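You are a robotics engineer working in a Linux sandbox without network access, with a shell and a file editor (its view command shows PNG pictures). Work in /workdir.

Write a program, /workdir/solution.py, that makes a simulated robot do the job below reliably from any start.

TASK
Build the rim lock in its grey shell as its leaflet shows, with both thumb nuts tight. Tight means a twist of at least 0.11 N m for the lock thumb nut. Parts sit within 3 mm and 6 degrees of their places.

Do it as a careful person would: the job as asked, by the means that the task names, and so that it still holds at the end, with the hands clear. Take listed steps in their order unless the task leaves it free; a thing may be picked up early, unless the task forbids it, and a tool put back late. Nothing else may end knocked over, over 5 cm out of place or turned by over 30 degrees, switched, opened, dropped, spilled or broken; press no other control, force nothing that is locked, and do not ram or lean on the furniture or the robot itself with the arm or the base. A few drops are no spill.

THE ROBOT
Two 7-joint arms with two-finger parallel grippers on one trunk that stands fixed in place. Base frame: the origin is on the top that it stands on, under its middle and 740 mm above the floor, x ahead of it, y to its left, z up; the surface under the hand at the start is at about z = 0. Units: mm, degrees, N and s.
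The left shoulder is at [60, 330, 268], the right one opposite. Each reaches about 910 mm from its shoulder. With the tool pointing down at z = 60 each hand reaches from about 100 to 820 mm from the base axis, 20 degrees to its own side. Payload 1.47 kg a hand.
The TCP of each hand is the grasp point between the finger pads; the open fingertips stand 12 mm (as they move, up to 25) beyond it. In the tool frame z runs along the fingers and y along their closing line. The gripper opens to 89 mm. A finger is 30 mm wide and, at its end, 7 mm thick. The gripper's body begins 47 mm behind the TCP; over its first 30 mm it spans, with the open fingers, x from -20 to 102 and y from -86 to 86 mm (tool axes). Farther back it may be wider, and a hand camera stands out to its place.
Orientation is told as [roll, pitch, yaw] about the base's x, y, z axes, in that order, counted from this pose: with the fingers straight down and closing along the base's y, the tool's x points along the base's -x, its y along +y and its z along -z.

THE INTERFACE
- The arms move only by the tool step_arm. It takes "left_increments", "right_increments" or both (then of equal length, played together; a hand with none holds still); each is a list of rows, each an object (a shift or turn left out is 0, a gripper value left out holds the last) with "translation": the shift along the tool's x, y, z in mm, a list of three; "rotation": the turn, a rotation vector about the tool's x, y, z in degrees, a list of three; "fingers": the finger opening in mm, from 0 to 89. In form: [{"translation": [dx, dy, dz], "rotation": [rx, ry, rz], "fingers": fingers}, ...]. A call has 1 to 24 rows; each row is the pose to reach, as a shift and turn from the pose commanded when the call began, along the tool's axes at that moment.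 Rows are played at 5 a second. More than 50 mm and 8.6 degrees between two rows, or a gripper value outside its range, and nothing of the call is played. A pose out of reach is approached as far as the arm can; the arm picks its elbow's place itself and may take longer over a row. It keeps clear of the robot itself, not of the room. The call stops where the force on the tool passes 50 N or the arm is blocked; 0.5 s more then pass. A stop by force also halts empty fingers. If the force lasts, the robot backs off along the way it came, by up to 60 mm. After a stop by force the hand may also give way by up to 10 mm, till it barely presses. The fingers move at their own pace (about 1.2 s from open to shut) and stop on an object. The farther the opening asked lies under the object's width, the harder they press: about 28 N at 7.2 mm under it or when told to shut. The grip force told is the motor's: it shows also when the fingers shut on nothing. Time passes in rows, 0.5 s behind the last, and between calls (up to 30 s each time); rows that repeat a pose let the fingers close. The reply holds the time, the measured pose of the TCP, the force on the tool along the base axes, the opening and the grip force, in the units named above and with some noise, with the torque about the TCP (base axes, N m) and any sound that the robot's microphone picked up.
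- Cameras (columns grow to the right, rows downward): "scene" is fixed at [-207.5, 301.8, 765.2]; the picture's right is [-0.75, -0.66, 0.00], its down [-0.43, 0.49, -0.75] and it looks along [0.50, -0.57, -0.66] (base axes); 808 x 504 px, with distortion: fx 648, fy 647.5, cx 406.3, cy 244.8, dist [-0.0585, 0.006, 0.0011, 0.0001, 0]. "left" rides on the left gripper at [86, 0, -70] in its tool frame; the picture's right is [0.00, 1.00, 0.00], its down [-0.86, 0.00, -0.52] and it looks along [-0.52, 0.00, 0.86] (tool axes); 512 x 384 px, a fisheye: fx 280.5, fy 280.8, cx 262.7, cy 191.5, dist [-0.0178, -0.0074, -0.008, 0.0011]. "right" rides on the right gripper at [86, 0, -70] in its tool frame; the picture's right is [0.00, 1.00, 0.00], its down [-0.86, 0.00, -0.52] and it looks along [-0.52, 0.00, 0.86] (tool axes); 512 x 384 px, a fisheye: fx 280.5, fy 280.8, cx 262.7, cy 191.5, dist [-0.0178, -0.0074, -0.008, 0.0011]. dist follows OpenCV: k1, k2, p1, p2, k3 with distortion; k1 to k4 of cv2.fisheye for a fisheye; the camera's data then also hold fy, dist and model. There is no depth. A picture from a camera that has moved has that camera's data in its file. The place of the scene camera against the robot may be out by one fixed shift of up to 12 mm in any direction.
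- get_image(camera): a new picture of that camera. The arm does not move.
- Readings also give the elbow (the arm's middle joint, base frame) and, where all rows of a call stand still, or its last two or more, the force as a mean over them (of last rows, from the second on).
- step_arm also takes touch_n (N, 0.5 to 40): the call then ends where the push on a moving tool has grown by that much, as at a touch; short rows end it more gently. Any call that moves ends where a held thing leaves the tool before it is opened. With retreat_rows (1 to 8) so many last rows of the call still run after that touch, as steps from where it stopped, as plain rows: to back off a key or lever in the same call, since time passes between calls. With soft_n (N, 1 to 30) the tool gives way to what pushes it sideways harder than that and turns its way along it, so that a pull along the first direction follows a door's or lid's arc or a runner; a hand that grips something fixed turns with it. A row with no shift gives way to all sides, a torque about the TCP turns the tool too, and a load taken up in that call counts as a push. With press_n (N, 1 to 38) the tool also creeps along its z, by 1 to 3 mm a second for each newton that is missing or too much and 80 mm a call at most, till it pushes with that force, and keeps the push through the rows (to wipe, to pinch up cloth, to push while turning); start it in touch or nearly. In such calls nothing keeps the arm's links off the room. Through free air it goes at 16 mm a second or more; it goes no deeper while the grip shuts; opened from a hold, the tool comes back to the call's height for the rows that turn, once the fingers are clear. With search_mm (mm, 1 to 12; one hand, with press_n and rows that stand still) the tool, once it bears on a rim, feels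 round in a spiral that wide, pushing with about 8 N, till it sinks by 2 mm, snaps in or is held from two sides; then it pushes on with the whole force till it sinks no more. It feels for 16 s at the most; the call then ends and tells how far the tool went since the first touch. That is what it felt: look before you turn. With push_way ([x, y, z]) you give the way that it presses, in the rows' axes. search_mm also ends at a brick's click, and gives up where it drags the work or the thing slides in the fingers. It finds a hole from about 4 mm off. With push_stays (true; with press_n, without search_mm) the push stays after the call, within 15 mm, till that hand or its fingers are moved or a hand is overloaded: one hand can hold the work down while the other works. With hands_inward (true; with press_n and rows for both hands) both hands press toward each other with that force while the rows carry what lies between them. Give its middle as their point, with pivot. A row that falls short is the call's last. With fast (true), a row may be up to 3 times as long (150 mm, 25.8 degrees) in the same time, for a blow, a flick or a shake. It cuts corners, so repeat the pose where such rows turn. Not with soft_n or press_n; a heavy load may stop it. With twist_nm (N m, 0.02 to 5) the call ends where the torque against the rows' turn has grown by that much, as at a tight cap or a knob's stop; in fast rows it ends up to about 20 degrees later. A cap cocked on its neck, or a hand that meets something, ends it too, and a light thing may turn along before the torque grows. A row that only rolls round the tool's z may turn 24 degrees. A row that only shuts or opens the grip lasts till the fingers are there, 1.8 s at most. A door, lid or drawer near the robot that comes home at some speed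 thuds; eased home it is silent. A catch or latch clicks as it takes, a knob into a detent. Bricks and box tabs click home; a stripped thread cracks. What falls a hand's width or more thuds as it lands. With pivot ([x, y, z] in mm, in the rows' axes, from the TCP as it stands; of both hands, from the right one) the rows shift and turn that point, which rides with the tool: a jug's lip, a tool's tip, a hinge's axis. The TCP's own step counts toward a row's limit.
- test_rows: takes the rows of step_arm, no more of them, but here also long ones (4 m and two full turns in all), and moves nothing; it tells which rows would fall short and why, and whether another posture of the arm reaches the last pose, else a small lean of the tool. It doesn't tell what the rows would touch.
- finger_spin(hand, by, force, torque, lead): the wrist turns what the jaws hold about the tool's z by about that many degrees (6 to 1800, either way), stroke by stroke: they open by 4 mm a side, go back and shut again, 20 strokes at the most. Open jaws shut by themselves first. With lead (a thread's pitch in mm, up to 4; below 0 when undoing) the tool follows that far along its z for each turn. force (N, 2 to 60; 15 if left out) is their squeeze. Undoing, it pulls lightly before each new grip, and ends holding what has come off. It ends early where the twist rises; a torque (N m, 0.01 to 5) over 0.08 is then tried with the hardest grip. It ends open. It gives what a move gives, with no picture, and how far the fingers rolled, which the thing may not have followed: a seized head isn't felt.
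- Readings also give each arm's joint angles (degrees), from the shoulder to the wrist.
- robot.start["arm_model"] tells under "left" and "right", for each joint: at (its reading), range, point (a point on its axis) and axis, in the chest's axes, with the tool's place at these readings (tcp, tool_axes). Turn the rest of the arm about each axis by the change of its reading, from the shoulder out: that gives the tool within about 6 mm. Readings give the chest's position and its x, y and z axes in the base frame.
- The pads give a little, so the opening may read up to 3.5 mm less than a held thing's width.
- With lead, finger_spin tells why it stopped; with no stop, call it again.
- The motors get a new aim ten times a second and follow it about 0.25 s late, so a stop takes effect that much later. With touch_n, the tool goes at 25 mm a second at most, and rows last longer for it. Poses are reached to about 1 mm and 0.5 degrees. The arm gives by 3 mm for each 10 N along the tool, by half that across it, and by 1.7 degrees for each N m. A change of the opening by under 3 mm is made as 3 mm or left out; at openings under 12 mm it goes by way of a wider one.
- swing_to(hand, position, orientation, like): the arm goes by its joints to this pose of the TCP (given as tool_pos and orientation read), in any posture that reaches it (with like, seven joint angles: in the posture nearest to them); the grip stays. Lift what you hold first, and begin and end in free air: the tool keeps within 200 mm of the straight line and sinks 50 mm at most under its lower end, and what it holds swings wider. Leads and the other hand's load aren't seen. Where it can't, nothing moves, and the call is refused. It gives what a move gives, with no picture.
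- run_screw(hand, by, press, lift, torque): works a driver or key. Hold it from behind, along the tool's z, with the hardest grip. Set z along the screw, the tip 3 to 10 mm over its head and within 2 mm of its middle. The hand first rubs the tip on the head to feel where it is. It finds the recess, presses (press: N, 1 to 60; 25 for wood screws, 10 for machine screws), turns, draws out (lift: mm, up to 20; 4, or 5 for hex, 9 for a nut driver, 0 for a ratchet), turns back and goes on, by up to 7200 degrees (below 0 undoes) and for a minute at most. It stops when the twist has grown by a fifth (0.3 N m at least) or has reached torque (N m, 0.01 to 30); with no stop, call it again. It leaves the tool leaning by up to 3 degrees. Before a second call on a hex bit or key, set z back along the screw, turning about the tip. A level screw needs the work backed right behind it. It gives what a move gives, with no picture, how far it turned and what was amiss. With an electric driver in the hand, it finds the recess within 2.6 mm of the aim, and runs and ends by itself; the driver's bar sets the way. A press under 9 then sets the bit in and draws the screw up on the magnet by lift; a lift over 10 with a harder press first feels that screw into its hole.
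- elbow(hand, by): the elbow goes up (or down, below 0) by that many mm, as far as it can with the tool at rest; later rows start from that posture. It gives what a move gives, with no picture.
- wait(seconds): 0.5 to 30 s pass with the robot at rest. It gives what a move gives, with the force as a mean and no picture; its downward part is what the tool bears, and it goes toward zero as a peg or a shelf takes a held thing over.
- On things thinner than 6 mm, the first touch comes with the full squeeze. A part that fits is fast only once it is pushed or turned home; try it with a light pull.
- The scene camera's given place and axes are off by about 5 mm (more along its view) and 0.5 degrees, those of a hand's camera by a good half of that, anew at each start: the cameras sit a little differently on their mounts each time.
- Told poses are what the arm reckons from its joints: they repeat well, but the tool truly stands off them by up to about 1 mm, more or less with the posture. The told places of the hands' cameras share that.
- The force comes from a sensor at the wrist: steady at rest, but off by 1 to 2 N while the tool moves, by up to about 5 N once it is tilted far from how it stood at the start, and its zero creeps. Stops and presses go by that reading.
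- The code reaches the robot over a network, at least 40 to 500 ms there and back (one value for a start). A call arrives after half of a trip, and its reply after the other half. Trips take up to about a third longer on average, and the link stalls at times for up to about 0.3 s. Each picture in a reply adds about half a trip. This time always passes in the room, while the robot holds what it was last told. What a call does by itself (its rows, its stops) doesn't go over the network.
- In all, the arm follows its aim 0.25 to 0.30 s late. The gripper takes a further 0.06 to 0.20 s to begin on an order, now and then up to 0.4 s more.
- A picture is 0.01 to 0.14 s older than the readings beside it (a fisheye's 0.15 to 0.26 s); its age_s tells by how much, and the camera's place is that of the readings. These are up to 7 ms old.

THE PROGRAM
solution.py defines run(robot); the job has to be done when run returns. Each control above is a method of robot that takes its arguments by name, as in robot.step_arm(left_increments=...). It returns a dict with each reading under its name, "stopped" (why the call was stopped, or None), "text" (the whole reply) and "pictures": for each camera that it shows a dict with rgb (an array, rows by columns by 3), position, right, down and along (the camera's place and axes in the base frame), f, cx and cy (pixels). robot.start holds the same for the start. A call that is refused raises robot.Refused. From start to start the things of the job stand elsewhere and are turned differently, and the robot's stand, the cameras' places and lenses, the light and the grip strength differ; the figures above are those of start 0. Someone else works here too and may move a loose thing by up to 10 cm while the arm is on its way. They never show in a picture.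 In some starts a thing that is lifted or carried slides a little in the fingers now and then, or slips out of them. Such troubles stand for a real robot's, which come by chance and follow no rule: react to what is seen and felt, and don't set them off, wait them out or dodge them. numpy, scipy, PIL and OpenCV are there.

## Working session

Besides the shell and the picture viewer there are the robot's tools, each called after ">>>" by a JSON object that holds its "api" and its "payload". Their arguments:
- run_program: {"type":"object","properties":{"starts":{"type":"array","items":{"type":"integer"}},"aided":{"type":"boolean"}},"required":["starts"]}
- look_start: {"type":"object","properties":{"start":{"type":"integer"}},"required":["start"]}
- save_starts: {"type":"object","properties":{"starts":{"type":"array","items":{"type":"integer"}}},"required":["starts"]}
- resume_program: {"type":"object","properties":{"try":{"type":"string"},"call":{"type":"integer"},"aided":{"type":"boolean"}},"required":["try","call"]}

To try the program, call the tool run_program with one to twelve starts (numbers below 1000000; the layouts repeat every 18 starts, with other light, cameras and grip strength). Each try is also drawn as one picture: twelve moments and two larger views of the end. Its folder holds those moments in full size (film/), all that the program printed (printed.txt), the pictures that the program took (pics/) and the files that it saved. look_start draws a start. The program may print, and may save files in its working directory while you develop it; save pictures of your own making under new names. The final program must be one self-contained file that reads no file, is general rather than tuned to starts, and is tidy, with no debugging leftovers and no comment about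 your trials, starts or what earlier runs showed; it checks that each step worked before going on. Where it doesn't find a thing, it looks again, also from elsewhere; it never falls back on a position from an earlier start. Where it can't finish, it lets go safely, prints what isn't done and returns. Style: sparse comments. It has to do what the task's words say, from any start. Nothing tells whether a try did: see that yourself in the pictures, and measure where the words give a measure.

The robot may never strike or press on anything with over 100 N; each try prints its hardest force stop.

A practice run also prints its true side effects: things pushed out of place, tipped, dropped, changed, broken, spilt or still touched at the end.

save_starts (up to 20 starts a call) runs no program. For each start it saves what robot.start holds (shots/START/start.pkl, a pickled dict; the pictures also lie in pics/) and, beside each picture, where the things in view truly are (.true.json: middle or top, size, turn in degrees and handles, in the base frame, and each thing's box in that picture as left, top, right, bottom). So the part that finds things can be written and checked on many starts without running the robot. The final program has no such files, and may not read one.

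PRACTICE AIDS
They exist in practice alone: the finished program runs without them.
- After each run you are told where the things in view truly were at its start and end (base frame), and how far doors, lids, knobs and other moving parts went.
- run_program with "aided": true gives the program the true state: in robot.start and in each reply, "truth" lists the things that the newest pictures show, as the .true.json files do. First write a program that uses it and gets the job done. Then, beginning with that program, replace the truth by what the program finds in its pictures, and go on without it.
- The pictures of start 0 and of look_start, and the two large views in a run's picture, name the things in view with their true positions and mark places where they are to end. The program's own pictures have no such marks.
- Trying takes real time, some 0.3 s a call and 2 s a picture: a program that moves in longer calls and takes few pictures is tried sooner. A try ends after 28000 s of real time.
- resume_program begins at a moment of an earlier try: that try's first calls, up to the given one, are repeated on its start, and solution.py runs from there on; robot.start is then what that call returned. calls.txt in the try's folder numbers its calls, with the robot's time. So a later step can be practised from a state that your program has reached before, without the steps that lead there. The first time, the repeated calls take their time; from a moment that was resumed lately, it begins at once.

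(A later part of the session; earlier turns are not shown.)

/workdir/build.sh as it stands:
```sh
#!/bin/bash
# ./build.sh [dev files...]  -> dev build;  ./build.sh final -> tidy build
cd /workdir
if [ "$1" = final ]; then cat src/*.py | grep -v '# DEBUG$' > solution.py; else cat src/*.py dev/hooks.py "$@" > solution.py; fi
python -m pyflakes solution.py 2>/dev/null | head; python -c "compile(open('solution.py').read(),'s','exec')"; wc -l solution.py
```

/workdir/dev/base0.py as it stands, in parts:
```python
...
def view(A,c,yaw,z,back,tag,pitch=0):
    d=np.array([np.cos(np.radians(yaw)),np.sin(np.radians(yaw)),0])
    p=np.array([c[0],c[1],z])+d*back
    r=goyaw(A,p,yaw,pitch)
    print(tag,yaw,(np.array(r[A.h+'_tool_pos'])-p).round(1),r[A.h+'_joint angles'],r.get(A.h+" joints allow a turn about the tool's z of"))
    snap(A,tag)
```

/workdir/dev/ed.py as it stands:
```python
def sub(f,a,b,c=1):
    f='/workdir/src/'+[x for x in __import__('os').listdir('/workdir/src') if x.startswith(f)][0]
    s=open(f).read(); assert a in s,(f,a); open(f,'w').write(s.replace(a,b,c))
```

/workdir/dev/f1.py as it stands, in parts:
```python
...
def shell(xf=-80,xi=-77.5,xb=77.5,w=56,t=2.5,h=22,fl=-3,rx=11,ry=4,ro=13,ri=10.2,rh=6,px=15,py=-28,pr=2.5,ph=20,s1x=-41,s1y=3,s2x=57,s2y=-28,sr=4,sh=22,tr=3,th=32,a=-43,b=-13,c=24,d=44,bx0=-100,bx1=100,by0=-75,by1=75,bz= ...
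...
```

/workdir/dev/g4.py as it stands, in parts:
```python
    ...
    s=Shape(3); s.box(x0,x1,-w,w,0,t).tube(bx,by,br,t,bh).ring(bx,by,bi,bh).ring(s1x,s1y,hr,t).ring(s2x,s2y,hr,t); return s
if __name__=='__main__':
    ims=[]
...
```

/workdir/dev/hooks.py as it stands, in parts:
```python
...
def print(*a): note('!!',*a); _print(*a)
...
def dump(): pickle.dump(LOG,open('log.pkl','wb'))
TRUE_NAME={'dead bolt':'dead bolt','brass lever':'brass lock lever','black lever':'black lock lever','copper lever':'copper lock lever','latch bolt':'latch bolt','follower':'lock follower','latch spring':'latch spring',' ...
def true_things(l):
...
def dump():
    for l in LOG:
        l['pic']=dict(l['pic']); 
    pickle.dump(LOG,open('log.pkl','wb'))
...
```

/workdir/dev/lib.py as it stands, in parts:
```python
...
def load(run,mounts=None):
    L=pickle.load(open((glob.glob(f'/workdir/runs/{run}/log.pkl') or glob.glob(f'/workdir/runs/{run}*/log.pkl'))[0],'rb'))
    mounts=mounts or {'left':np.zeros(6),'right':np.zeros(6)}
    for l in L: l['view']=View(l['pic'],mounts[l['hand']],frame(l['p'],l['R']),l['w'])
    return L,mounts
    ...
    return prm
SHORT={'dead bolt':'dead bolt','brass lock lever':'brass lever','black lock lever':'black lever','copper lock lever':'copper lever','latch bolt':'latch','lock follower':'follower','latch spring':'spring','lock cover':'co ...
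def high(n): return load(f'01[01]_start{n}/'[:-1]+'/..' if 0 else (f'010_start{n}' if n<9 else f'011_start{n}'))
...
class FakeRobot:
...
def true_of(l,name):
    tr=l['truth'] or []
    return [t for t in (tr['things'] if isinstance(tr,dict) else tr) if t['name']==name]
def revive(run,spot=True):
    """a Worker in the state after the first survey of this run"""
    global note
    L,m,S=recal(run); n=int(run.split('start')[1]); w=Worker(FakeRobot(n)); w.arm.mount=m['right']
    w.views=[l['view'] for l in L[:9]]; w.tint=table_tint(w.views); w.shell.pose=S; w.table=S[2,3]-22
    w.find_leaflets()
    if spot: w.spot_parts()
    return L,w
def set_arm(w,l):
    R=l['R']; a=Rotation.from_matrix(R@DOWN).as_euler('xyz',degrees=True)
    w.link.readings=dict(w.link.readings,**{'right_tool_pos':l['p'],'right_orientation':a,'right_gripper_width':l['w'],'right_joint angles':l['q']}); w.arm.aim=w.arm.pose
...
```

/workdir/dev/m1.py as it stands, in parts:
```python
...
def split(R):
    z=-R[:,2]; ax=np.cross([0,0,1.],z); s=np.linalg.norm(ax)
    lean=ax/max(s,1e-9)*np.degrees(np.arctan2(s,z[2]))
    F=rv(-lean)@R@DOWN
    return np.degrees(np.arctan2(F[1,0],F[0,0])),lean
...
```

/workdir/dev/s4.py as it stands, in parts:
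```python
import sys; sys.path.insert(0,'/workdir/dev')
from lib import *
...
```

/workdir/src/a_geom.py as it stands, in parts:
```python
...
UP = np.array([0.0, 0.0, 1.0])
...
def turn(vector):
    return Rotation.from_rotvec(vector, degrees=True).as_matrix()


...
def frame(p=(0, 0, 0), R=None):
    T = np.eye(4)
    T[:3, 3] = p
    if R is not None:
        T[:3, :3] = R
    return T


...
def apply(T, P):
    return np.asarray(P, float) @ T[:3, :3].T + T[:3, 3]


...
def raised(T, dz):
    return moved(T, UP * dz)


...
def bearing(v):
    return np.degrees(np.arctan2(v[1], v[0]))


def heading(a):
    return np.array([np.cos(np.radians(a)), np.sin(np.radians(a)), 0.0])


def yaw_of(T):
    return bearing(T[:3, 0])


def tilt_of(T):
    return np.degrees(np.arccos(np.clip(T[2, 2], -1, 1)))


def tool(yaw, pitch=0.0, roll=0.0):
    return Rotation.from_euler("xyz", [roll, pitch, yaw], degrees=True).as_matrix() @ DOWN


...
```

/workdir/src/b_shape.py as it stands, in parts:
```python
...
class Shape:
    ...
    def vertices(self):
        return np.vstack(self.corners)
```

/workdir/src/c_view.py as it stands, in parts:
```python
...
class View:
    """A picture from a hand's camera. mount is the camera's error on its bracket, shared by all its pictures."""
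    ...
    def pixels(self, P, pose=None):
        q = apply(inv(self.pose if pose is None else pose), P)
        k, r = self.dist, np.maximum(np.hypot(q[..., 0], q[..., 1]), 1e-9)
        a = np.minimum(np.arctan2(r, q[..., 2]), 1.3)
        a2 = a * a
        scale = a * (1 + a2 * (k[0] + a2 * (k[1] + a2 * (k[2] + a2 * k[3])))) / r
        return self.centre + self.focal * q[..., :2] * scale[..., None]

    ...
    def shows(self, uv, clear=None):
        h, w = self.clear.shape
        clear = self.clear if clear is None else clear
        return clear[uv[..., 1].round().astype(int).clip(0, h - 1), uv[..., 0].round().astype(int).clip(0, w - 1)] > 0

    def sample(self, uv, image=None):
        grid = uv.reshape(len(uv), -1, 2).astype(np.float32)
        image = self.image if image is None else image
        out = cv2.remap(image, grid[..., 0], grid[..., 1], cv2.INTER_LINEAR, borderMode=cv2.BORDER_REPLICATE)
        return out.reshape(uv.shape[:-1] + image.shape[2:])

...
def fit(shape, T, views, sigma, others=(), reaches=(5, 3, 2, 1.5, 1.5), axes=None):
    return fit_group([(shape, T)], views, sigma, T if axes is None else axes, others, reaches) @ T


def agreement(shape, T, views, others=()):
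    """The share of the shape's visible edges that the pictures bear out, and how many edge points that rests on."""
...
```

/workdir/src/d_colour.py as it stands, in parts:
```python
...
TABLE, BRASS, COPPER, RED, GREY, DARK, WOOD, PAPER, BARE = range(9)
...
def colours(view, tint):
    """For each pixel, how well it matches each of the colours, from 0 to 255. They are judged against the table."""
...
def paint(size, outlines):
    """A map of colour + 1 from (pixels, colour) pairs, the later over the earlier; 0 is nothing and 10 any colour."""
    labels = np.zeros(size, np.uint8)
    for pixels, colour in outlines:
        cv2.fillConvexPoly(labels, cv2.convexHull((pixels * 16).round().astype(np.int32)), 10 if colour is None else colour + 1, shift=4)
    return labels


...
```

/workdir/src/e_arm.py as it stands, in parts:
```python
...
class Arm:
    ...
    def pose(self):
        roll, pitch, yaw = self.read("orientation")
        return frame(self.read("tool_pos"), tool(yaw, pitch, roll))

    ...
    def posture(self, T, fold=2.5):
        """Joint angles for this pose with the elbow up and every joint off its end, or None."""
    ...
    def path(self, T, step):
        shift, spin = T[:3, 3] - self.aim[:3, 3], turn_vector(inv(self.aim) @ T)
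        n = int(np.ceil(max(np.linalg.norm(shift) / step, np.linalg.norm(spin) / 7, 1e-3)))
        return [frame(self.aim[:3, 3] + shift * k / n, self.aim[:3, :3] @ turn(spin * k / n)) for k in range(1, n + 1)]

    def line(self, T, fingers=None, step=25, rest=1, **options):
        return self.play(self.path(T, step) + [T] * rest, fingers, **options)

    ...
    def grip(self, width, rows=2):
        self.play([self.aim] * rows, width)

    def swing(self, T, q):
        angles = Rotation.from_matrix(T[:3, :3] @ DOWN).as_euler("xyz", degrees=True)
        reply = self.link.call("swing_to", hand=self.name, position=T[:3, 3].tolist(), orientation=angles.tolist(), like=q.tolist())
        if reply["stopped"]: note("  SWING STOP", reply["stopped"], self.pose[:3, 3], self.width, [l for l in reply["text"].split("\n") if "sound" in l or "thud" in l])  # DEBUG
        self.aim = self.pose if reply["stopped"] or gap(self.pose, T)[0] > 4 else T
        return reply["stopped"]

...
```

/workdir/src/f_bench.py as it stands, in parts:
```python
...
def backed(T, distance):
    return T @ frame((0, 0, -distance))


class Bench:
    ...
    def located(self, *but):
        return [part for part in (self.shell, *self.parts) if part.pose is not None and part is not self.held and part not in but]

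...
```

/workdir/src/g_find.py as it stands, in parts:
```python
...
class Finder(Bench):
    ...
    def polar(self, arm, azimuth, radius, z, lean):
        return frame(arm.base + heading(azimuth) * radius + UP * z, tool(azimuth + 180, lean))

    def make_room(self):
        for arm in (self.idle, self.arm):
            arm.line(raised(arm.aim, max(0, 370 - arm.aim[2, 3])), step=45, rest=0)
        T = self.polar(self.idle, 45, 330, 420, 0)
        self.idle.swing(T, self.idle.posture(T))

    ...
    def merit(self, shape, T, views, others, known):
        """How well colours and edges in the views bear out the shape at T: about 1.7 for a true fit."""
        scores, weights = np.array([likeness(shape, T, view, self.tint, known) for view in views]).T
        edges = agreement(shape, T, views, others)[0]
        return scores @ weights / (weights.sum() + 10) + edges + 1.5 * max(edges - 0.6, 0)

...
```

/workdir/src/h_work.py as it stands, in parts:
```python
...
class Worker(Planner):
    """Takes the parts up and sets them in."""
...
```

View /workdir/v/a.png

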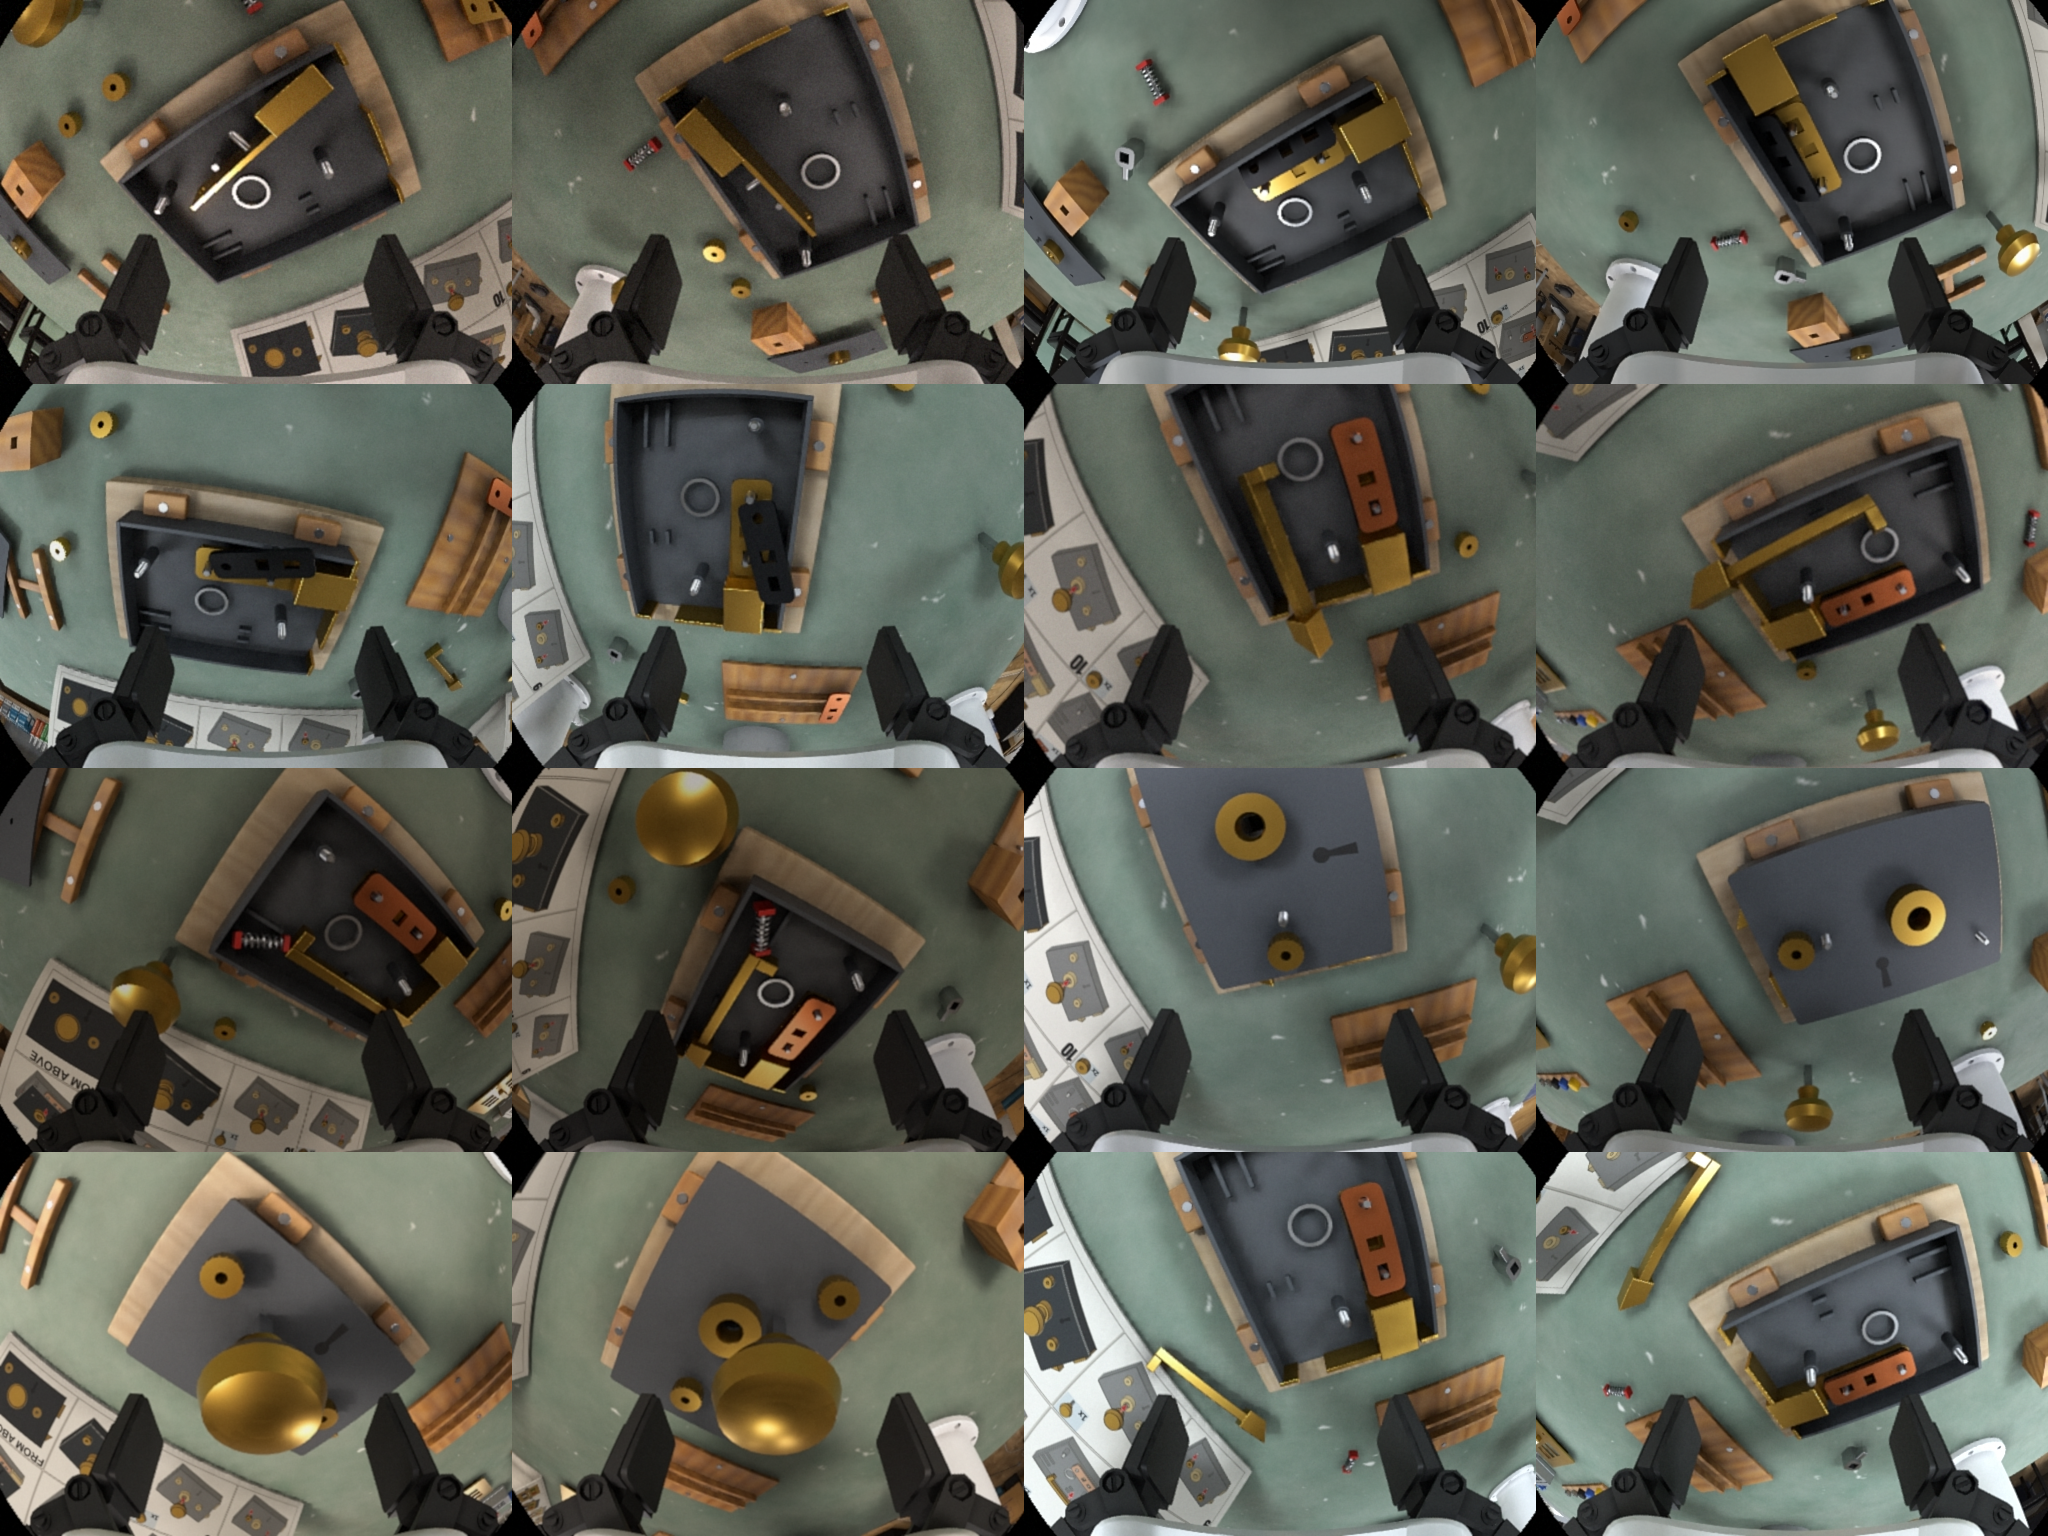

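```bash
cd /workdir && cat > src/g_hunt.py <<'E'
# ---------------------------------------------------------------- finding a part that has tumbled

def voxel_marks(view, tint, points, things, wanted):
    """For each point, whether the view shows it, how near it is to an edge that no known thing explains, and its colours."""
    uv, size = view.pixels(points), view.clear.shape
    nearest, drawn = np.full(size, 1e4, np.float32), np.zeros(size, np.uint8)
    for part in things:
        skin = apply(part.pose, part.skin)
        u, v = view.pixels(skin).round().astype(int).clip(0, (size[1] - 1, size[0] - 1)).T
        np.minimum.at(nearest, (v, u), np.linalg.norm(skin - view.eye, axis=1))
        for centre, normal in zip(*view.edges(*part.thing, [other.thing for other in things if other is not part])[2:]):
            cv2.line(drawn, *[tuple((centre + normal[::-1] * (side, -side)).round().astype(int)) for side in (3, -3)], 1, 3)
    seen = view.shows(uv) & (np.linalg.norm(points - view.eye, axis=1) < view.sample(uv, cv2.erode(nearest, np.ones((5, 5)))) + 7)
    edges = (cv2.Canny((np.sqrt(view.image) * 16).astype(np.uint8), 25, 50, L2gradient=True) > 0) & (drawn == 0) & (view.clear > 0)
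    layers = [np.exp(-cv2.distanceTransform((~edges).astype(np.uint8), cv2.DIST_L2, 3) / 3)]
    for colour in wanted:
        same = [(view.pixels(apply(part.pose, P)), 0) for part in things for P, painted in part.shape.patches
                if painted == colour or (painted, colour) == (GREY, DARK)]
        layers.append(colours(view, tint)[..., colour] / np.float32(255) * (1 - np.float32(0.6) * cv2.dilate(paint(size, same), np.ones((3, 3)))))
    return seen, np.stack([view.sample(uv, layer.astype(np.float32)) for layer in layers]) * seen


class Volume:
    """What the views tell about the space round a point: layer 0 is for edges, the others for the part's colours."""

    def __init__(self, part, views, tint, point, table, things):
        self.cell, half = 2 + (part.length > 140), 75 + part.length / 2
        self.origin, self.wanted = np.r_[point[:2] - half, table - 4], sorted({colour for colour in part.shape.paints if colour is not None})
        self.size = (np.array([2 * half, 2 * half, 132]) / self.cell).astype(int)
        points = (np.indices(self.size).reshape(3, -1).T * self.cell + self.origin).astype(np.float32)
        rows = points.reshape(self.size[0], -1, 3)
        marks = [voxel_marks(view, tint, rows, things, self.wanted) for view in views]
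        layers = sum(found for _, found in marks) / (sum(seen for seen, _ in marks) + 0.7)
        self.layers = (layers ** 2).reshape(-1, *self.size).astype(np.float32)
        for thing in things:
            self.layers[:, *self.index(apply(thing.pose, thing.skin) - UP * 1.5)] -= 0.3
        self.layers[:, [0, -1]] = self.layers[:, :, [0, -1]] = self.layers[..., [0, -1]] = -0.5
        self.points = points

    def index(self, P):
        return np.moveaxis(((P - self.origin) / self.cell + 0.5).astype(np.int32).clip(0, self.size - 1), -1, 0)

    def score(self, probes, R, t):
        return sum(layer[*self.index(np.einsum("nij,mj->nmi", R, P, optimize=True) + t[:, None])].mean(1) * weight
                   for layer, (P, weight) in zip(self.layers, probes))

    def poses(self, part, count=16):
        """The poses that fit best, by hill climbing from many random ones."""
        rng, shape = np.random.default_rng(0), part.shape
        probes = [shape.points] + [shape.skin(3.0, colour) for colour in self.wanted]
        probes = [(rng.permutation(P)[:80] - part.centre, weight) for P, weight in zip(probes, [1] + [0.6 / len(self.wanted)] * 2)]
        odds = self.layers.sum(0).clip(0).ravel().astype(float) ** 3
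        R = Rotation.random(100000, rng).as_matrix()
        t = self.points[rng.choice(len(odds), len(R), p=odds / odds.sum())] - np.einsum("nij,nj->ni", R, rng.choice(probes[0][0], len(R)))
        score = np.concatenate([self.score(probes, R[k:k + 5000], t[k:k + 5000]) for k in range(0, len(R), 5000)])
        for keep, step in ((4000, 5), (2000, 4), (1000, 3), (600, 2), (400, 1)):
            order = np.argsort(-score)[:keep]
            R, t, score = R[order], t[order], score[order]
            for _ in range(25):
                move = rng.normal(0, step, (keep, 6)) * (rng.random((keep, 6)) < 0.5)
                R1 = R @ turn(move[:, 3:] * (4, *[min(4, 130 / part.length)] * 2))
                t1 = t + np.einsum("nij,nj->ni", R, move[:, :3])
                score1 = self.score(probes, R1, t1)
                better = score1 > score
                R[better], t[better], score[better] = R1[better], t1[better], score1[better]
        found = []
        for k in np.argsort(-score):
            T = frame(t[k], R[k]) @ frame(-part.centre)
            if len(found) < count and all(np.abs(apply(T, part.marks) - apply(other, part.marks)).max() > 4 for other in found):
                found.append(T)
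        return found

E
python - <<'E'
import sys; sys.path.insert(0,'dev')
from ed import sub
sub('b_','self.solids, self.corners, self.patches, self.tubes = [], [], [], []','self.solids, self.corners, self.paints, self.patches, self.tubes = [], [], [], [], []')
sub('b_','''        self.patches.append((self.corners[-1], self.colour))
''','''        self.paints.append(self.colour)
        self.patches.append((self.corners[-1], self.colour))
''')
sub('b_','''    def skin(self, step):
        """Points all over the solids, about step apart."""
        points = []
        for corners in self.corners:
''','''    def skin(self, step, colour=None):
        """Points all over the solids, or those of one colour, about step apart."""
        points = []
        for corners in itertools.compress(self.corners, [colour in (None, painted) for painted in self.paints]):
''')
sub('d_t','''        self.pose, self.seated = None, False
''','''        self.marks = shape.vertices[::3] if period > 90 else self.skin[[0, -1]] * UP
        self.pose, self.seated = None, False
''')
E
cat > dev/h1.py <<'E'
import sys; sys.path.insert(0,'/workdir/dev')
from lib import *
import os,types
CASES={'0':('021_start0','dead bolt',None),'2':('021_start2','black lever',None),'5':('021_start5','black lever',None),'4':('021_start4','latch bolt',None),
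 '7':('021_start7','latch spring',None),'17':('021_start17','first thumb nut',None),'15':('021_start15','knob',None),'16':('021_start16','latch bolt',None),'13':('021_start13','cover',None),
 'c':('020_start6','copper lever',[59,60]),'k':('020_start9','knob',[129,130])}
TN={'dead bolt':'dead bolt','brass lever':'brass lock lever','black lever':'black lock lever','copper lever':'copper lock lever','latch bolt':'latch bolt','follower':'lock follower','latch spring':'latch spring','cover':'lock cover','knob':'door knob','first thumb nut':'lock thumb nut','second thumb nut':'lock thumb nut'}
def case(key):
    run,name,ids=CASES[key]; f=f'/tmp/case_{key}.pkl'
    if not os.path.exists(f):
        L,w=revive(run); ids=ids or [i for i,l in enumerate(L) if l['tag']=='drop']
        pickle.dump(dict(L=[{k:v for k,v in L[i].items() if k!='view'} for i in list(range(9))+ids],mount=w.arm.mount,tint=w.tint,S=w.shell.pose,tall=w.tall,blocks=w.blocks,poses=[p.pose for p in w.parts]),open(f,'wb'))
    d=pickle.load(open(f,'rb')); w=Worker(FakeRobot(int(run.split('start')[1]))); w.arm.mount=d['mount']; w.tint=d['tint']; w.shell.pose=d['S']; w.table=d['S'][2,3]-22; w.tall=d['tall']; w.blocks=d['blocks']
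    vs=[View(l['pic'],d['mount'],frame(l['p'],l['R']),l['w']) for l in d['L']]; w.views=vs[:9]; part=w.named[name]; k=w.parts.index(part)
    for i,(p,T) in enumerate(zip(w.parts,d['poses'])):
        p.pose=T
        if i<k: p.pose=w.shell.pose@p.seat; p.seated=True
    part.pose=None; set_arm(w,d['L'][-1])
    tr=[t for l in d['L'][9:] for t in true_of(l,TN[name])]; tr=max(tr,key=lambda t:t['centre'][2])
    return w,part,vs[9:],tr
if __name__=='__main__':
  for key in sys.argv[1:] or CASES:
    w,part,views,tr=case(key); t0=time.time(); pt=np.array(tr['centre'])+(20,-15,0)
    things=[p for p in w.located(part) if np.linalg.norm(p.middle-pt)<250]
    V=Volume(part,views,w.tint,pt,w.table,things); t1=time.time(); P=V.poses(part); t2=time.time()
    others=w.things(part); res=[]
    for T in P:
        F=fit(part.shape,T,views,(3,3,3,8,8,8),others,(6,4,3,2,1.5,1.5),axes=T@frame(part.centre))
        res.append((w.merit(part.shape,F,views,others,()),agreement(part.shape,F,views,others)[0],F,T))
    print(key,part.name,tr['centre'],tr['yaw'],tr['tilt'],'times %.1f %.1f %.1f'%(t1-t0,t2-t1,time.time()-t2))
    for k in np.argsort([-r[0] for r in res])[:3]:
        m,a,F,T=res[k]; print('   ',k,'%.2f %.2f'%(m,a),apply(F,part.centre).round(),round(yaw_of(F)),round(tilt_of(F)),'from',apply(T,part.centre).round(),round(yaw_of(T)),round(tilt_of(T)))
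E
python dev/h1.py 2>&1 | tail -50
```

```text
spotted [] missing
Traceback (most recent call last):
  File "/workdir/dev/h1.py", line 25, in <module>
    V=Volume(part,views,w.tint,pt,w.table,things); t1=time.time(); P=V.poses(part); t2=time.time()
  File "/workdir/src/g_hunt.py", line 32, in __init__
    marks = [voxel_marks(view, tint, rows, things, self.wanted) for view in views]
             ~~~~~~~~~~~^^^^^^^^^^^^^^^^^^^^^^^^^^^^^^^^^^^^^^^
  File "/workdir/src/g_hunt.py", line 13, in voxel_marks
    seen = view.shows(uv) & (np.linalg.norm(points - view.eye, axis=1) < view.sample(uv, cv2.erode(nearest, np.ones((5, 5)))) + 7)
                             ^^^^^^^^^^^^^^^^^^^^^^^^^^^^^^^^^^^^^^^^^^^^^^^^^^^^^^^^^^^^^^^^^^^^^^^^^^^^^^^^^^^^^^^^^^^^^^^^^^^^
ValueError: operands could not be broadcast together with shapes (128,3) (128,8448) 
```

```bash
cd /workdir && sed -i 's/np.linalg.norm(points - view.eye, axis=1) < view.sample/np.linalg.norm(points - view.eye, axis=-1) < view.sample/' src/g_hunt.py && python --version && timeout 570 python dev/h1.py 2>&1 | grep -v spotted | tail -50
```

```text
Python 3.13.15
0 dead bolt [317.0, -241.0, 36.0] -78.0 90 times 0.9 2.2 3.4
    13 1.43 0.62 [ 317. -240.   36.] -78 90 from [ 316. -240.   40.] -77 94
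    0 1.42 0.61 [ 317. -240.   36.] -78 90 from [ 317. -240.   36.] -79 93
    1 1.42 0.61 [ 317. -240.   36.] -78 90 from [ 318. -240.   37.] -79 97
2 black lever [308.0, -242.0, 30.0] -90.0 32 times 0.7 2.1 2.3
    13 1.40 0.71 [ 307. -242.   30.] 90 148 from [ 308. -243.   29.] 89 147
    12 1.31 0.68 [ 307. -242.   30.] -90 32 from [ 308. -242.   31.] -90 49
    1 1.31 0.68 [ 307. -242.   30.] -90 32 from [ 306. -243.   30.] -90 32
5 black lever [333.0, 9.0, 39.0] 18.0 20 times 0.7 2.2 2.3
    0 1.30 0.72 [333.   9.  39.] -162 159 from [333.   9.  39.] -162 158
    1 1.30 0.72 [333.   9.  39.] 18 159 from [333.   9.  41.] 17 160
    3 0.95 0.56 [333.   9.  39.] -162 21 from [333.  10.  40.] -162 15
4 latch bolt [381.0, -205.0, 43.0] -89.0 40 times 1.0 2.3 3.3
    2 1.59 0.66 [ 380. -206.   42.] -89 38 from [ 380. -206.   40.] -89 20
    3 1.59 0.66 [ 380. -206.   42.] -89 38 from [ 379. -207.   39.] -88 17
    1 1.59 0.66 [ 380. -206.   42.] -89 38 from [ 380. -205.   43.] -88 35
7 latch spring [336.0, -403.0, 32.0] -66.0 26 times 0.6 2.0 1.8
    14 1.69 0.67 [ 336. -403.   32.] -66 155 from [ 336. -404.   34.] -64 151
    11 1.68 0.67 [ 336. -403.   32.] -66 113 from [ 337. -404.   31.] -68 136
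    1 1.68 0.67 [ 336. -403.   32.] -66 156 from [ 337. -404.   32.] -62 160
17 first thumb nut [356.0, -194.0, 52.0] 138.0 0 times 0.6 1.8 0.5
    0 1.99 0.82 [ 356. -193.   52.] -179 1 from [ 356. -194.   51.] -179 6
    3 1.29 0.44 [ 358. -194.   56.] -68 125 from [ 357. -194.   53.] -79 114
    1 1.15 0.38 [ 355. -195.   54.] -67 34 from [ 355. -195.   55.] -65 41
15 knob [334.0, -375.0, 83.0] 98.0 0 times 0.6 1.9 3.1
    8 1.56 0.64 [ 334. -375.   83.] 104 0 from [ 334. -378.   84.] 112 8
    9 1.55 0.63 [ 334. -375.   83.] -166 0 from [ 330. -376.   83.] -156 8
    1 1.55 0.63 [ 334. -375.   83.] 10 0 from [ 332. -376.   83.] -2 4
16 latch bolt [477.0, -156.0, 13.0] -65.0 139 times 0.8 2.3 3.2
    9 1.92 0.82 [ 477. -156.   12.] -65 140 from [ 475. -155.   15.] -69 127
    1 1.92 0.82 [ 477. -156.   12.] -65 140 from [ 476. -157.   14.] -62 138
    0 1.92 0.82 [ 477. -156.   12.] -65 140 from [ 477. -156.   12.] -65 140
13 cover [241.0, -386.0, 29.0] -90.0 23 times 0.6 2.7 2.8
    5 1.65 0.75 [ 241. -386.   29.] -90 23 from [ 240. -388.   29.] -84 23
    8 1.65 0.75 [ 241. -386.   29.] -90 23 from [ 244. -388.   26.] -91 17
    10 1.64 0.75 [ 241. -386.   29.] -90 23 from [ 245. -386.   29.] -93 17
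c copper lever [335.0, -340.0, 33.0] -96.0 40 times 0.3 2.0 1.2
    10 1.85 0.78 [ 334. -340.   33.] -96 40 from [ 334. -341.   33.] -93 53
    6 1.85 0.78 [ 334. -340.   33.] -96 40 from [ 333. -339.   35.] -94 53
    12 1.84 0.78 [ 334. -340.   33.] -96 40 from [ 332. -339.   34.] -97 54
k knob [43.0, -555.0, 15.0] -165.0 72 times 0.2 1.9 1.6
    1 1.25 0.50 [  43. -555.   16.] 76 72 from [  45. -554.   15.] 50 72
    9 1.25 0.50 [  44. -555.   16.] -104 72 from [  43. -555.   17.] -123 68
    15 1.21 0.48 [  44. -556.   17.] 1 73 from [  41. -559.   20.] 1 81
```

```bash
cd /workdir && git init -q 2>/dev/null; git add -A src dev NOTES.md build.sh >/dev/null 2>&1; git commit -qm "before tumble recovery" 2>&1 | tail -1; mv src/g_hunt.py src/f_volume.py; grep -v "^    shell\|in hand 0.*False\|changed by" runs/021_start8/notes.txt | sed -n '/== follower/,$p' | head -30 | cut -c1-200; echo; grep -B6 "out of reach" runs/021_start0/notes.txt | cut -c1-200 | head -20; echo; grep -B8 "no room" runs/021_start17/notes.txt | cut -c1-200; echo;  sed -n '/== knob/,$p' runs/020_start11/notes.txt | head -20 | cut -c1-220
```

```text
bash: line 295: git: command not found
== follower 553.00 77
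  recognise ((1.66 104.48 -401.11 0.10) (0.36 -28.19 -322.94 0.12))
  plan (28 -32) cost 39.98 opening 45.61 seat False
  pick 1.15 [#79 true [105.0, -408.0, 10.0] yaw -179.0 tilt 0 | est [ 104.5 -407.6    9.9] -179.4]
  STOP None 22.04 0.14 (112.70 -414.10 54.00) 45.50 ()
  floor True 27.18
!! the fingers met something above the follower; trying again
  recognise ((1.64 104.43 -401.40 -0.03) (0.34 -21.77 -327.34 0.19))
  plan (75 -32) cost 61.87 opening 44.91 seat False
  STOP None 16.25 0.06 (141.30 -417.40 84.40) 88.50 ()
!! stopped on the way; trying again
  recognise ((1.60 104.38 -401.15 -0.01) (0.28 -16.22 -321.13 0.09))
  plan (0 -32) cost 63.30 opening 23.30 seat False
  pick 1.26 [#84 true [105.0, -408.0, 10.0] yaw -179.0 tilt 0 | est [ 104.4 -407.7    9.8] -179.4]
  STOP None 34.00 0.63 (104.80 -421.00 67.40) 23.40 ()
  floor True 38.89
!! the fingers met something above the follower; trying again
  recognise ((1.64 104.60 -401.07 0.04) (0.44 -30.14 -313.32 0.20))
  plan (28 -32) cost 72.88 opening 45.61 seat False
  pick 1.20 [#87 true [105.0, -408.0, 10.0] yaw -179.0 tilt 0 | est [ 104.6 -407.6    9.9] -179.8]
  STOP None 21.53 0.18 (112.90 -413.50 53.80) 45.50 ()
  floor True 26.97
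!! the fingers met something above the follower; trying again
  recognise ((1.65 104.63 -401.25 0.03) (0.34 -21.50 -327.00 0.19))
  plan (-15 -32) cost 86.04 opening 31.45 seat False
  pick 1.44 [#90 true [105.0, -408.0, 10.0] yaw -179.0 tilt 0 | est [ 104.7 -407.8    9.9] -179.3]
  STOP None 50.76 0.66 (97.80 -425.30 74.50) 31.50 ()
  floor True 46.32
!! the fingers met something above the follower; trying again
  recognise ((1.68 104.43 -401.13 -0.06) (0.38 -29.58 -315.99 0.19))

== dead bolt 87.10 20
  recognise ((1.83 433.12 -24.82 0.44) (0.30 331.89 -25.45 0.30))
  plan (180 0) cost 4.61 opening 49.00 seat True
  pick 2.05 [#22 true [433.0, -25.0, 9.0] yaw 108.0 tilt 0 | est [433.1 -24.7   8.7] 107.6]
  width 38.70
  gripped (0.10 -0.59 0.00 0.00 0.00 0.06) 0.76 [#23 d [ 0.1 -1.1  0.5] dyaw 0 tilt 0/0.0]
!! out of reach; trying again
--
  put down (210.14 129.95) 0.09
  recognise ((1.80 211.00 130.99 0.34) (0.29 254.22 20.85 0.23))
  plan (180 0) cost 4.56 opening 49.00 seat True
  pick 2.01 [#27 true [211.0, 131.0, 9.0] yaw 160.0 tilt 0 | est [210.9 131.    8.6] 159.9]
  width 38.70
  gripped (0.06 -0.28 0.00 0.00 0.00 0.24) 0.77 [#28 d [ 0.5 -0.   0.3] dyaw -0 tilt 0/0.0]
!! out of reach; trying again

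== dead bolt 110.40 20
  recognise ((1.92 82.14 -164.26 -0.10) (0.09 -9.75 -48.98 -0.30))
  plan (255 -22) cost 31.06 opening 46.28 seat False
  pick 1.81 [#22 true [82.0, -164.0, 9.0] yaw 111.0 tilt 0 | est [  82.1 -164.1    8.2] 111.9]
  floor True 0.56
  width 27.90
  gripped (0.04 -1.27 0.00 -0.00 -0.00 -14.54) 0.45 [#23 d [-0.2 -0.8  0.8] dyaw -0 tilt 0/0.0]
    in hand 0 0.45 0.65 (-0.79 -0.20 -0.04 0.11 -0.22 0.10) False [#24 d [-0.2 -0.9  0.5] dyaw -0 tilt 0/0.0]
!! there is no room for the dead bolt; trying again

== knob 1336.30 131
  recognise ((1.64 359.61 -583.27 0.80) (0.14 314.38 -485.65 0.40))
    spindle 30 [#132 true [360.0, -583.0, 38.0] yaw 120.0 tilt 0 | est [ 359.6 -583.3   38.3] 30.0]
    spindle 2 [#132 true [360.0, -583.0, 38.0] yaw 120.0 tilt 0 | est [ 359.6 -583.3   38.3] 32.0]
  plan (225 0) cost 0.28 opening 56.80 seat True
  pick 1.72 [#133 true [360.0, -583.0, 38.0] yaw 120.0 tilt 0 | est [ 359.6 -583.3   38.3] 32.0]
    spindle -2 [#133 true [360.0, -583.0, 38.0] yaw 120.0 tilt 0 | est [ 359.7 -583.3   38.3] 30.0]
  width 45.30
    spindle 0 [#134 true [360.0, -583.0, 38.0] yaw 120.0 tilt 1 | est [ 359.7 -582.5   38.3] 30.0]
  gripped (0.19 -0.80 0.00 0.00 0.00 -2.00) 0.65 [#134 d [ 0.3 -0.5 -0.3] dyaw 90 tilt 1/0.0]
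  carried 22 (-11.15 -0.58 11.30 0.01 6.90 0.34 -5.43)
    in hand 0 0.23 0.38 (0.75 -0.40 0.05 -0.06 -0.10 -0.01) False [#135 d [ 1.4 -1.3 -2. ] dyaw 91 tilt 5/0.3]
    spindle 0 [#135 true [355.0, -263.0, 113.0] yaw -180.0 tilt 5 | est [ 353.6 -261.7  115. ] 89.4]
!! the knob has turned in the fingers; trying again
    in hand 0 0.23 0.38 (0.88 -0.38 0.08 -0.09 0.44 -0.00) False [#136 d [ 1.4 -1.3 -2. ] dyaw 91 tilt 5/0.3]
    spindle 0 [#136 true [355.0, -263.0, 113.0] yaw -180.0 tilt 5 | est [ 353.6 -261.7  115. ] 89.4]
  carried 21 (17.22 -0.36 -17.00 -0.10 -4.40 0.18 3.52)
  put down (336.00 -590.00) 1.08
  recognise ((0.36 337.74 -539.32 0.39) (0.33 295.76 -596.76 0.38))
spotted (knob) missing
```

```bash
cd /workdir && grep -h "  check" runs/020_start*/notes.txt | awk '{print}' | cut -c1-70 | python -c "
import sys,re,numpy as np
np.set_printoptions(precision=2,suppress=True,linewidth=200)
R=np.array([[float(x) for x in re.findall(r'-?\d+\.?\d*',l)[:8]] for l in sys.stdin])
d=np.linalg.norm(R[:,:3],axis=1); a=np.linalg.norm(R[:,3:6],axis=1)
print(len(R)); print(np.sort(d)[-12:]); print(np.sort(a)[-12:]); print(np.sort(R[:,6])[:14]); print(np.sort(R[:,7])[:14])
"; grep -h "^==\|  check" runs/020_start10/notes.txt | cut -c1-170; grep -h "stopped'" runs/020_start10/notes.txt | cut -c1-330
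```

```text
104
[0.9  0.91 0.91 0.92 0.99 1.01 1.03 1.08 1.08 1.39 1.49 1.86]
[1.04 1.05 1.07 1.07 1.07 1.09 1.1  1.11 1.17 1.36 2.04 2.34]
[0.75 0.77 0.77 0.78 0.8  0.81 0.86 0.9  0.9  0.95 0.97 0.99 1.01 1.01]
[0.44 0.5  0.51 0.54 0.55 0.55 0.56 0.56 0.6  0.6  0.64 0.65 0.65 0.65]
== dead bolt 89.50 20
  check (-0.27 -0.56 0.57 0.44 0.45 -0.42) 1.55 (0.71 561) [#34 true [322.0, -219.0, 31.0] yaw -90.0 tilt 0 | est [ 322.4 -219.    31.8] -90.4]
== brass lever 259.30 35
  check (0.24 0.28 0.65 0.09 -0.03 -0.09) 1.67 (0.82 344) [#61 true [322.0, -243.0, 27.0] yaw -88.0 tilt 0 | est [ 322.5 -242.8   28.1] -88.2]
== black lever 500.90 62
  check (0.27 -0.06 -0.33 -0.03 0.09 0.10) 0.78 (0.55 308) [#70 true [322.0, -243.0, 30.0] yaw -90.0 tilt 0 | est [ 322.9 -242.9   30.1] -89.8]
== copper lever 563.70 71
  check (-0.17 0.41 0.18 -0.11 0.20 -0.29) 1.68 (0.85 343) [#91 true [322.0, -243.0, 33.0] yaw -89.0 tilt 0 | est [ 323.1 -242.4   33.6] -89.4]
== latch bolt 738.20 92
  check (-0.17 0.18 0.02 -0.14 0.20 -0.02) 1.44 (0.67 557) [#111 true [379.0, -223.0, 31.0] yaw -90.0 tilt 0 | est [ 380.3 -222.7   31.2] -90.0]
== latch spring 948.80 112
  check (0.07 0.14 0.02 0.24 -0.00 -0.82) 1.37 (0.69 136) [#119 true [383.0, -306.0, 27.0] yaw -91.0 tilt 0 | est [ 384.2 -305.6   27.8] -90.8]
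== follower 1014.10 120
  check (0.18 -0.59 0.25 0.15 -0.19 0.52) 1.01 (0.76 171) [#132 true [360.0, -262.0, 32.0] yaw -88.0 tilt 0 | est [ 360.9 -261.8   33.1] -89.5]
== cover 1130.30 133
  check (-0.02 -0.08 0.15 0.17 0.01 -0.00) 1.69 (0.82 502) [#140 true [350.0, -250.0, 50.0] yaw -90.0 tilt 0 | est [ 350.9 -249.7   51.1] -90.0]
== first thumb nut 1191.50 141
  check (0.01 0.10 0.08 -0.44 -0.04 0.00) 1.54 (0.80 171) [#154 true [353.0, -210.0, 52.0] yaw -103.0 tilt 0 | est [ 353.9 -209.5   52.8] 60.0]
== second thumb nut 1470.20 155
  check (-0.16 0.10 -0.13 -0.45 -0.13 0.00) 1.57 (0.79 170) [#172 true [322.0, -308.0, 52.0] yaw -49.0 tilt 0 | est [ 322.8 -307.7   52.6] 15.0]
== knob 1765.40 173
  check (0.01 -0.40 -0.81 -0.30 -0.18 0.02) 1.61 (0.73 257) [#189 true [354.0, -262.0, 64.0] yaw -179.0 tilt 0 | est [ 354.4 -261.5   64.4] -179.5]
{'stopped': None, 'time_s': 1364.1, 'fingers rolled': 1090.0, 'strokes': 7} (-0.28 -0.60 2.65)
{'stopped': None, 'time_s': 1423.6, 'fingers rolled': 900.0, 'strokes': 6} (0.02 -0.90 0.15)
{'stopped': 'the twist at the wrist rose to the torque asked for', 'time_s': 1456.2, 'fingers rolled': 144.0, 'strokes': 4} (-0.38 -0.60 -0.75)
{'stopped': None, 'time_s': 1659.0, 'fingers rolled': 1090.0, 'strokes': 7} (-0.15 -0.73 2.72)
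{'stopped': None, 'time_s': 1718.9, 'fingers rolled': 900.0, 'strokes': 6} (0.85 -0.93 -0.28)
{'stopped': 'the twist at the wrist rose to the torque asked for', 'time_s': 1751.3, 'fingers rolled': 183.0, 'strokes': 4} (-0.65 -0.33 -1.18)
```

```bash
cd /workdir && mkdir -p bak && cp -r src bak/src_0010 && cat > dev/y3.py <<'E'
def run(robot):
    w=Worker(robot); w.make_room(); arm=w.arm; arm.grip(30,1)
    P=np.array([104.5,-404,12.]); out=bearing(P-arm.base)
    arm.swing(w.polar(arm,out,300,250,0),arm.posture(w.polar(arm,out,300,250,0)))
    for d in (0,25,-25,50,-50):
      for lean in (32,42,52,62):
        for spin in (0,180,90,-90):
            if spin==0 and lean>45 or abs(spin)==90 and (lean>45 or d): continue
            R=turn(heading(out+d+90)*lean)@tool(out+d+180+spin); T=frame(P-R[:,2]*20,R); B=raised(backed(T,60),40); q=arm.posture(B)
            if q is None: print(d,lean,spin,'no posture',arm.posture(T,0)); continue
            try: arm.swing(B,q)
            except robot.Refused as e: print(d,lean,spin,'refused',str(e)[:100]); continue
            r=robot.test_rows(right_increments=arm.rows(arm.path(T,12)))
            print(d,lean,spin,np.round(arm.posture(T,0)) if arm.posture(T,0) is not None else None,r['text'][:260].replace('\n',' '))
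E
./build.sh dev/y3.py
```

```text
1741 solution.py
```

>>> {"api": "run_program", "payload": {"starts": [8], "aided": true}}

```text
start 8: the program ran to its end; ended at 44 s after 33 calls; force stops 0; side effects: none; picture: runs/022_start8/film.png
truly, at the start (base frame, mm): dead bolt middle [268.0, 77.0, 9.0], turned 158.0 degrees; brass lock lever middle [318.0, -30.0, 18.0], turned -85.0 degrees; black lock lever middle [272.0, -37.0, 18.0], turned -88.0 degrees; copper lock lever middle [222.0, -37.0, 18.0], turned -75.0 degrees; latch bolt middle [509.0, 117.0, 9.0], turned 5.0 degrees; lock follower middle [105.0, -408.0, 10.0], turned -179.0 degrees; latch spring middle [137.0, -244.0, 5.0], turned -172.0 degrees; lock cover middle [429.0, -541.0, 16.0], turned -3.0 degrees; door knob middle [250.0, -383.0, 38.0], turned 104.0 degrees; lock thumb nut middle [467.0, -185.0, 7.0], turned 57.0 degrees; lock thumb nut middle [317.0, -437.0, 7.0], turned 84.0 degrees; rim lock leaflet middle [610.0, -232.0, 133.0], turned -85.0 degrees
truly, at the end (base frame, mm): dead bolt middle [268.0, 77.0, 9.0], turned 158.0 degrees; brass lock lever middle [318.0, -30.0, 18.0], turned -85.0 degrees; black lock lever middle [272.0, -37.0, 18.0], turned -88.0 degrees; copper lock lever middle [222.0, -37.0, 18.0], turned -75.0 degrees; latch bolt middle [509.0, 117.0, 9.0], turned 5.0 degrees; lock follower middle [105.0, -408.0, 10.0], turned -179.0 degrees; latch spring middle [137.0, -244.0, 5.0], turned -172.0 degrees; lock cover middle [429.0, -541.0, 16.0], turned -3.0 degrees; door knob middle [250.0, -383.0, 38.0], turned 104.0 degrees; lock thumb nut middle [467.0, -185.0, 7.0], turned 57.0 degrees; lock thumb nut middle [317.0, -437.0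, 7.0], turned 84.0 degrees; black dimmer knob middle [225.0, 390.0, 17.0], turned -90.0 degrees
167.   0.  60.   0.] every row is in reach
0 42 180 no posture None
0 42 90 [-59.  -4.   0. 167.   0.  60. -90.] right hand would fall short: row 7, 8 (row 7: the arm would meet the robot's body; short by 10.0 mm and 0.0 degrees; no clear posture reaches the last pose from here)
0 42 -90 [-59.  -4.   0. 167.  -0.  60.  90.] right hand would fall short: row 7, 8 (row 7: the arm would meet the robot's body; short by 10.0 mm and 0.0 degrees; no clear posture reaches the last pose from here)
0 52 180 no posture None
0 62 180 no posture None
25 32 0 [-45. -20.   0. 176.  -7.  55.  -5.] right hand would fall short: row 6, 7, 8, 9 (row 6: the arm would meet the robot's body; short by 12.0 mm and 0.0 degrees; no clear posture reaches the last pose from here)
25 32 180 no posture None
25 42 0 [-43.  -5.   0. 168.  -7.  59.  -3.] right hand would fall short: row 6, 7, 8 (row 6: the arm would meet the robot's body; short by 7.0 mm and 0.0 degrees; another posture of the arm reaches the last pose)
25 42 180 no posture None
25 52 180 no posture None
25 62 180 no posture None
-25 32 0 [-73. -20.   0. 176.   7.  55.   5.] every row is in reach
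-25 32 180 no posture None
-25 42 0 [-75.  -5.   0. 168.   7.  59.   3.] every row is in reach
-25 42 180 no posture None
-25 52 180 no posture None
-25 62 180 no posture None
50 32 0 [-30. -24.   0. 179. -14.  55. -11.] right hand would fall short: row 3, 4, 5, 6, 7, 8, 9 (row 3: the arm would meet the robot's body; short by 12.0 mm and 0.0 degrees; no clear posture reaches the last pose from here)
50 32 180 no posture None
50 42 0 [-27.  -8.   0. 171. -14.  58.  -6.] right hand would fall short: row 4, 5, 6, 7, 8 (row 4: the arm would meet the robot's body; short by 9.0 mm and 0.0 degrees; no clear posture reaches the last pose from here)
50 42 180 no posture None
50 52 180 no posture None
50 62 180 no posture None
-50 32 0 [-88. -24.   0. 179.  14.  55.  11.] right hand would fall short: row 5, 6, 7, 8, 9 (row 5: the arm would meet the robot's body; short by 5.0 mm and 0.0 degrees; no clear posture reaches the last pose from here)
-50 32 180 no posture None
-50 42 0 [-91.  -8.   0. 171.  14.  58.   6.] right hand would fall short: row 6, 7, 8 (row 6: the arm would meet the robot's body; short by 12.0 mm and 0.0 degrees; no clear posture reaches the last pose from here; it does with the tool turned by [-15.0, 22.0, 14.0] degrees about the base axes)
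-50 42 180 no posture None
-50 52 180 no posture None
-50 62 180 no posture None
```

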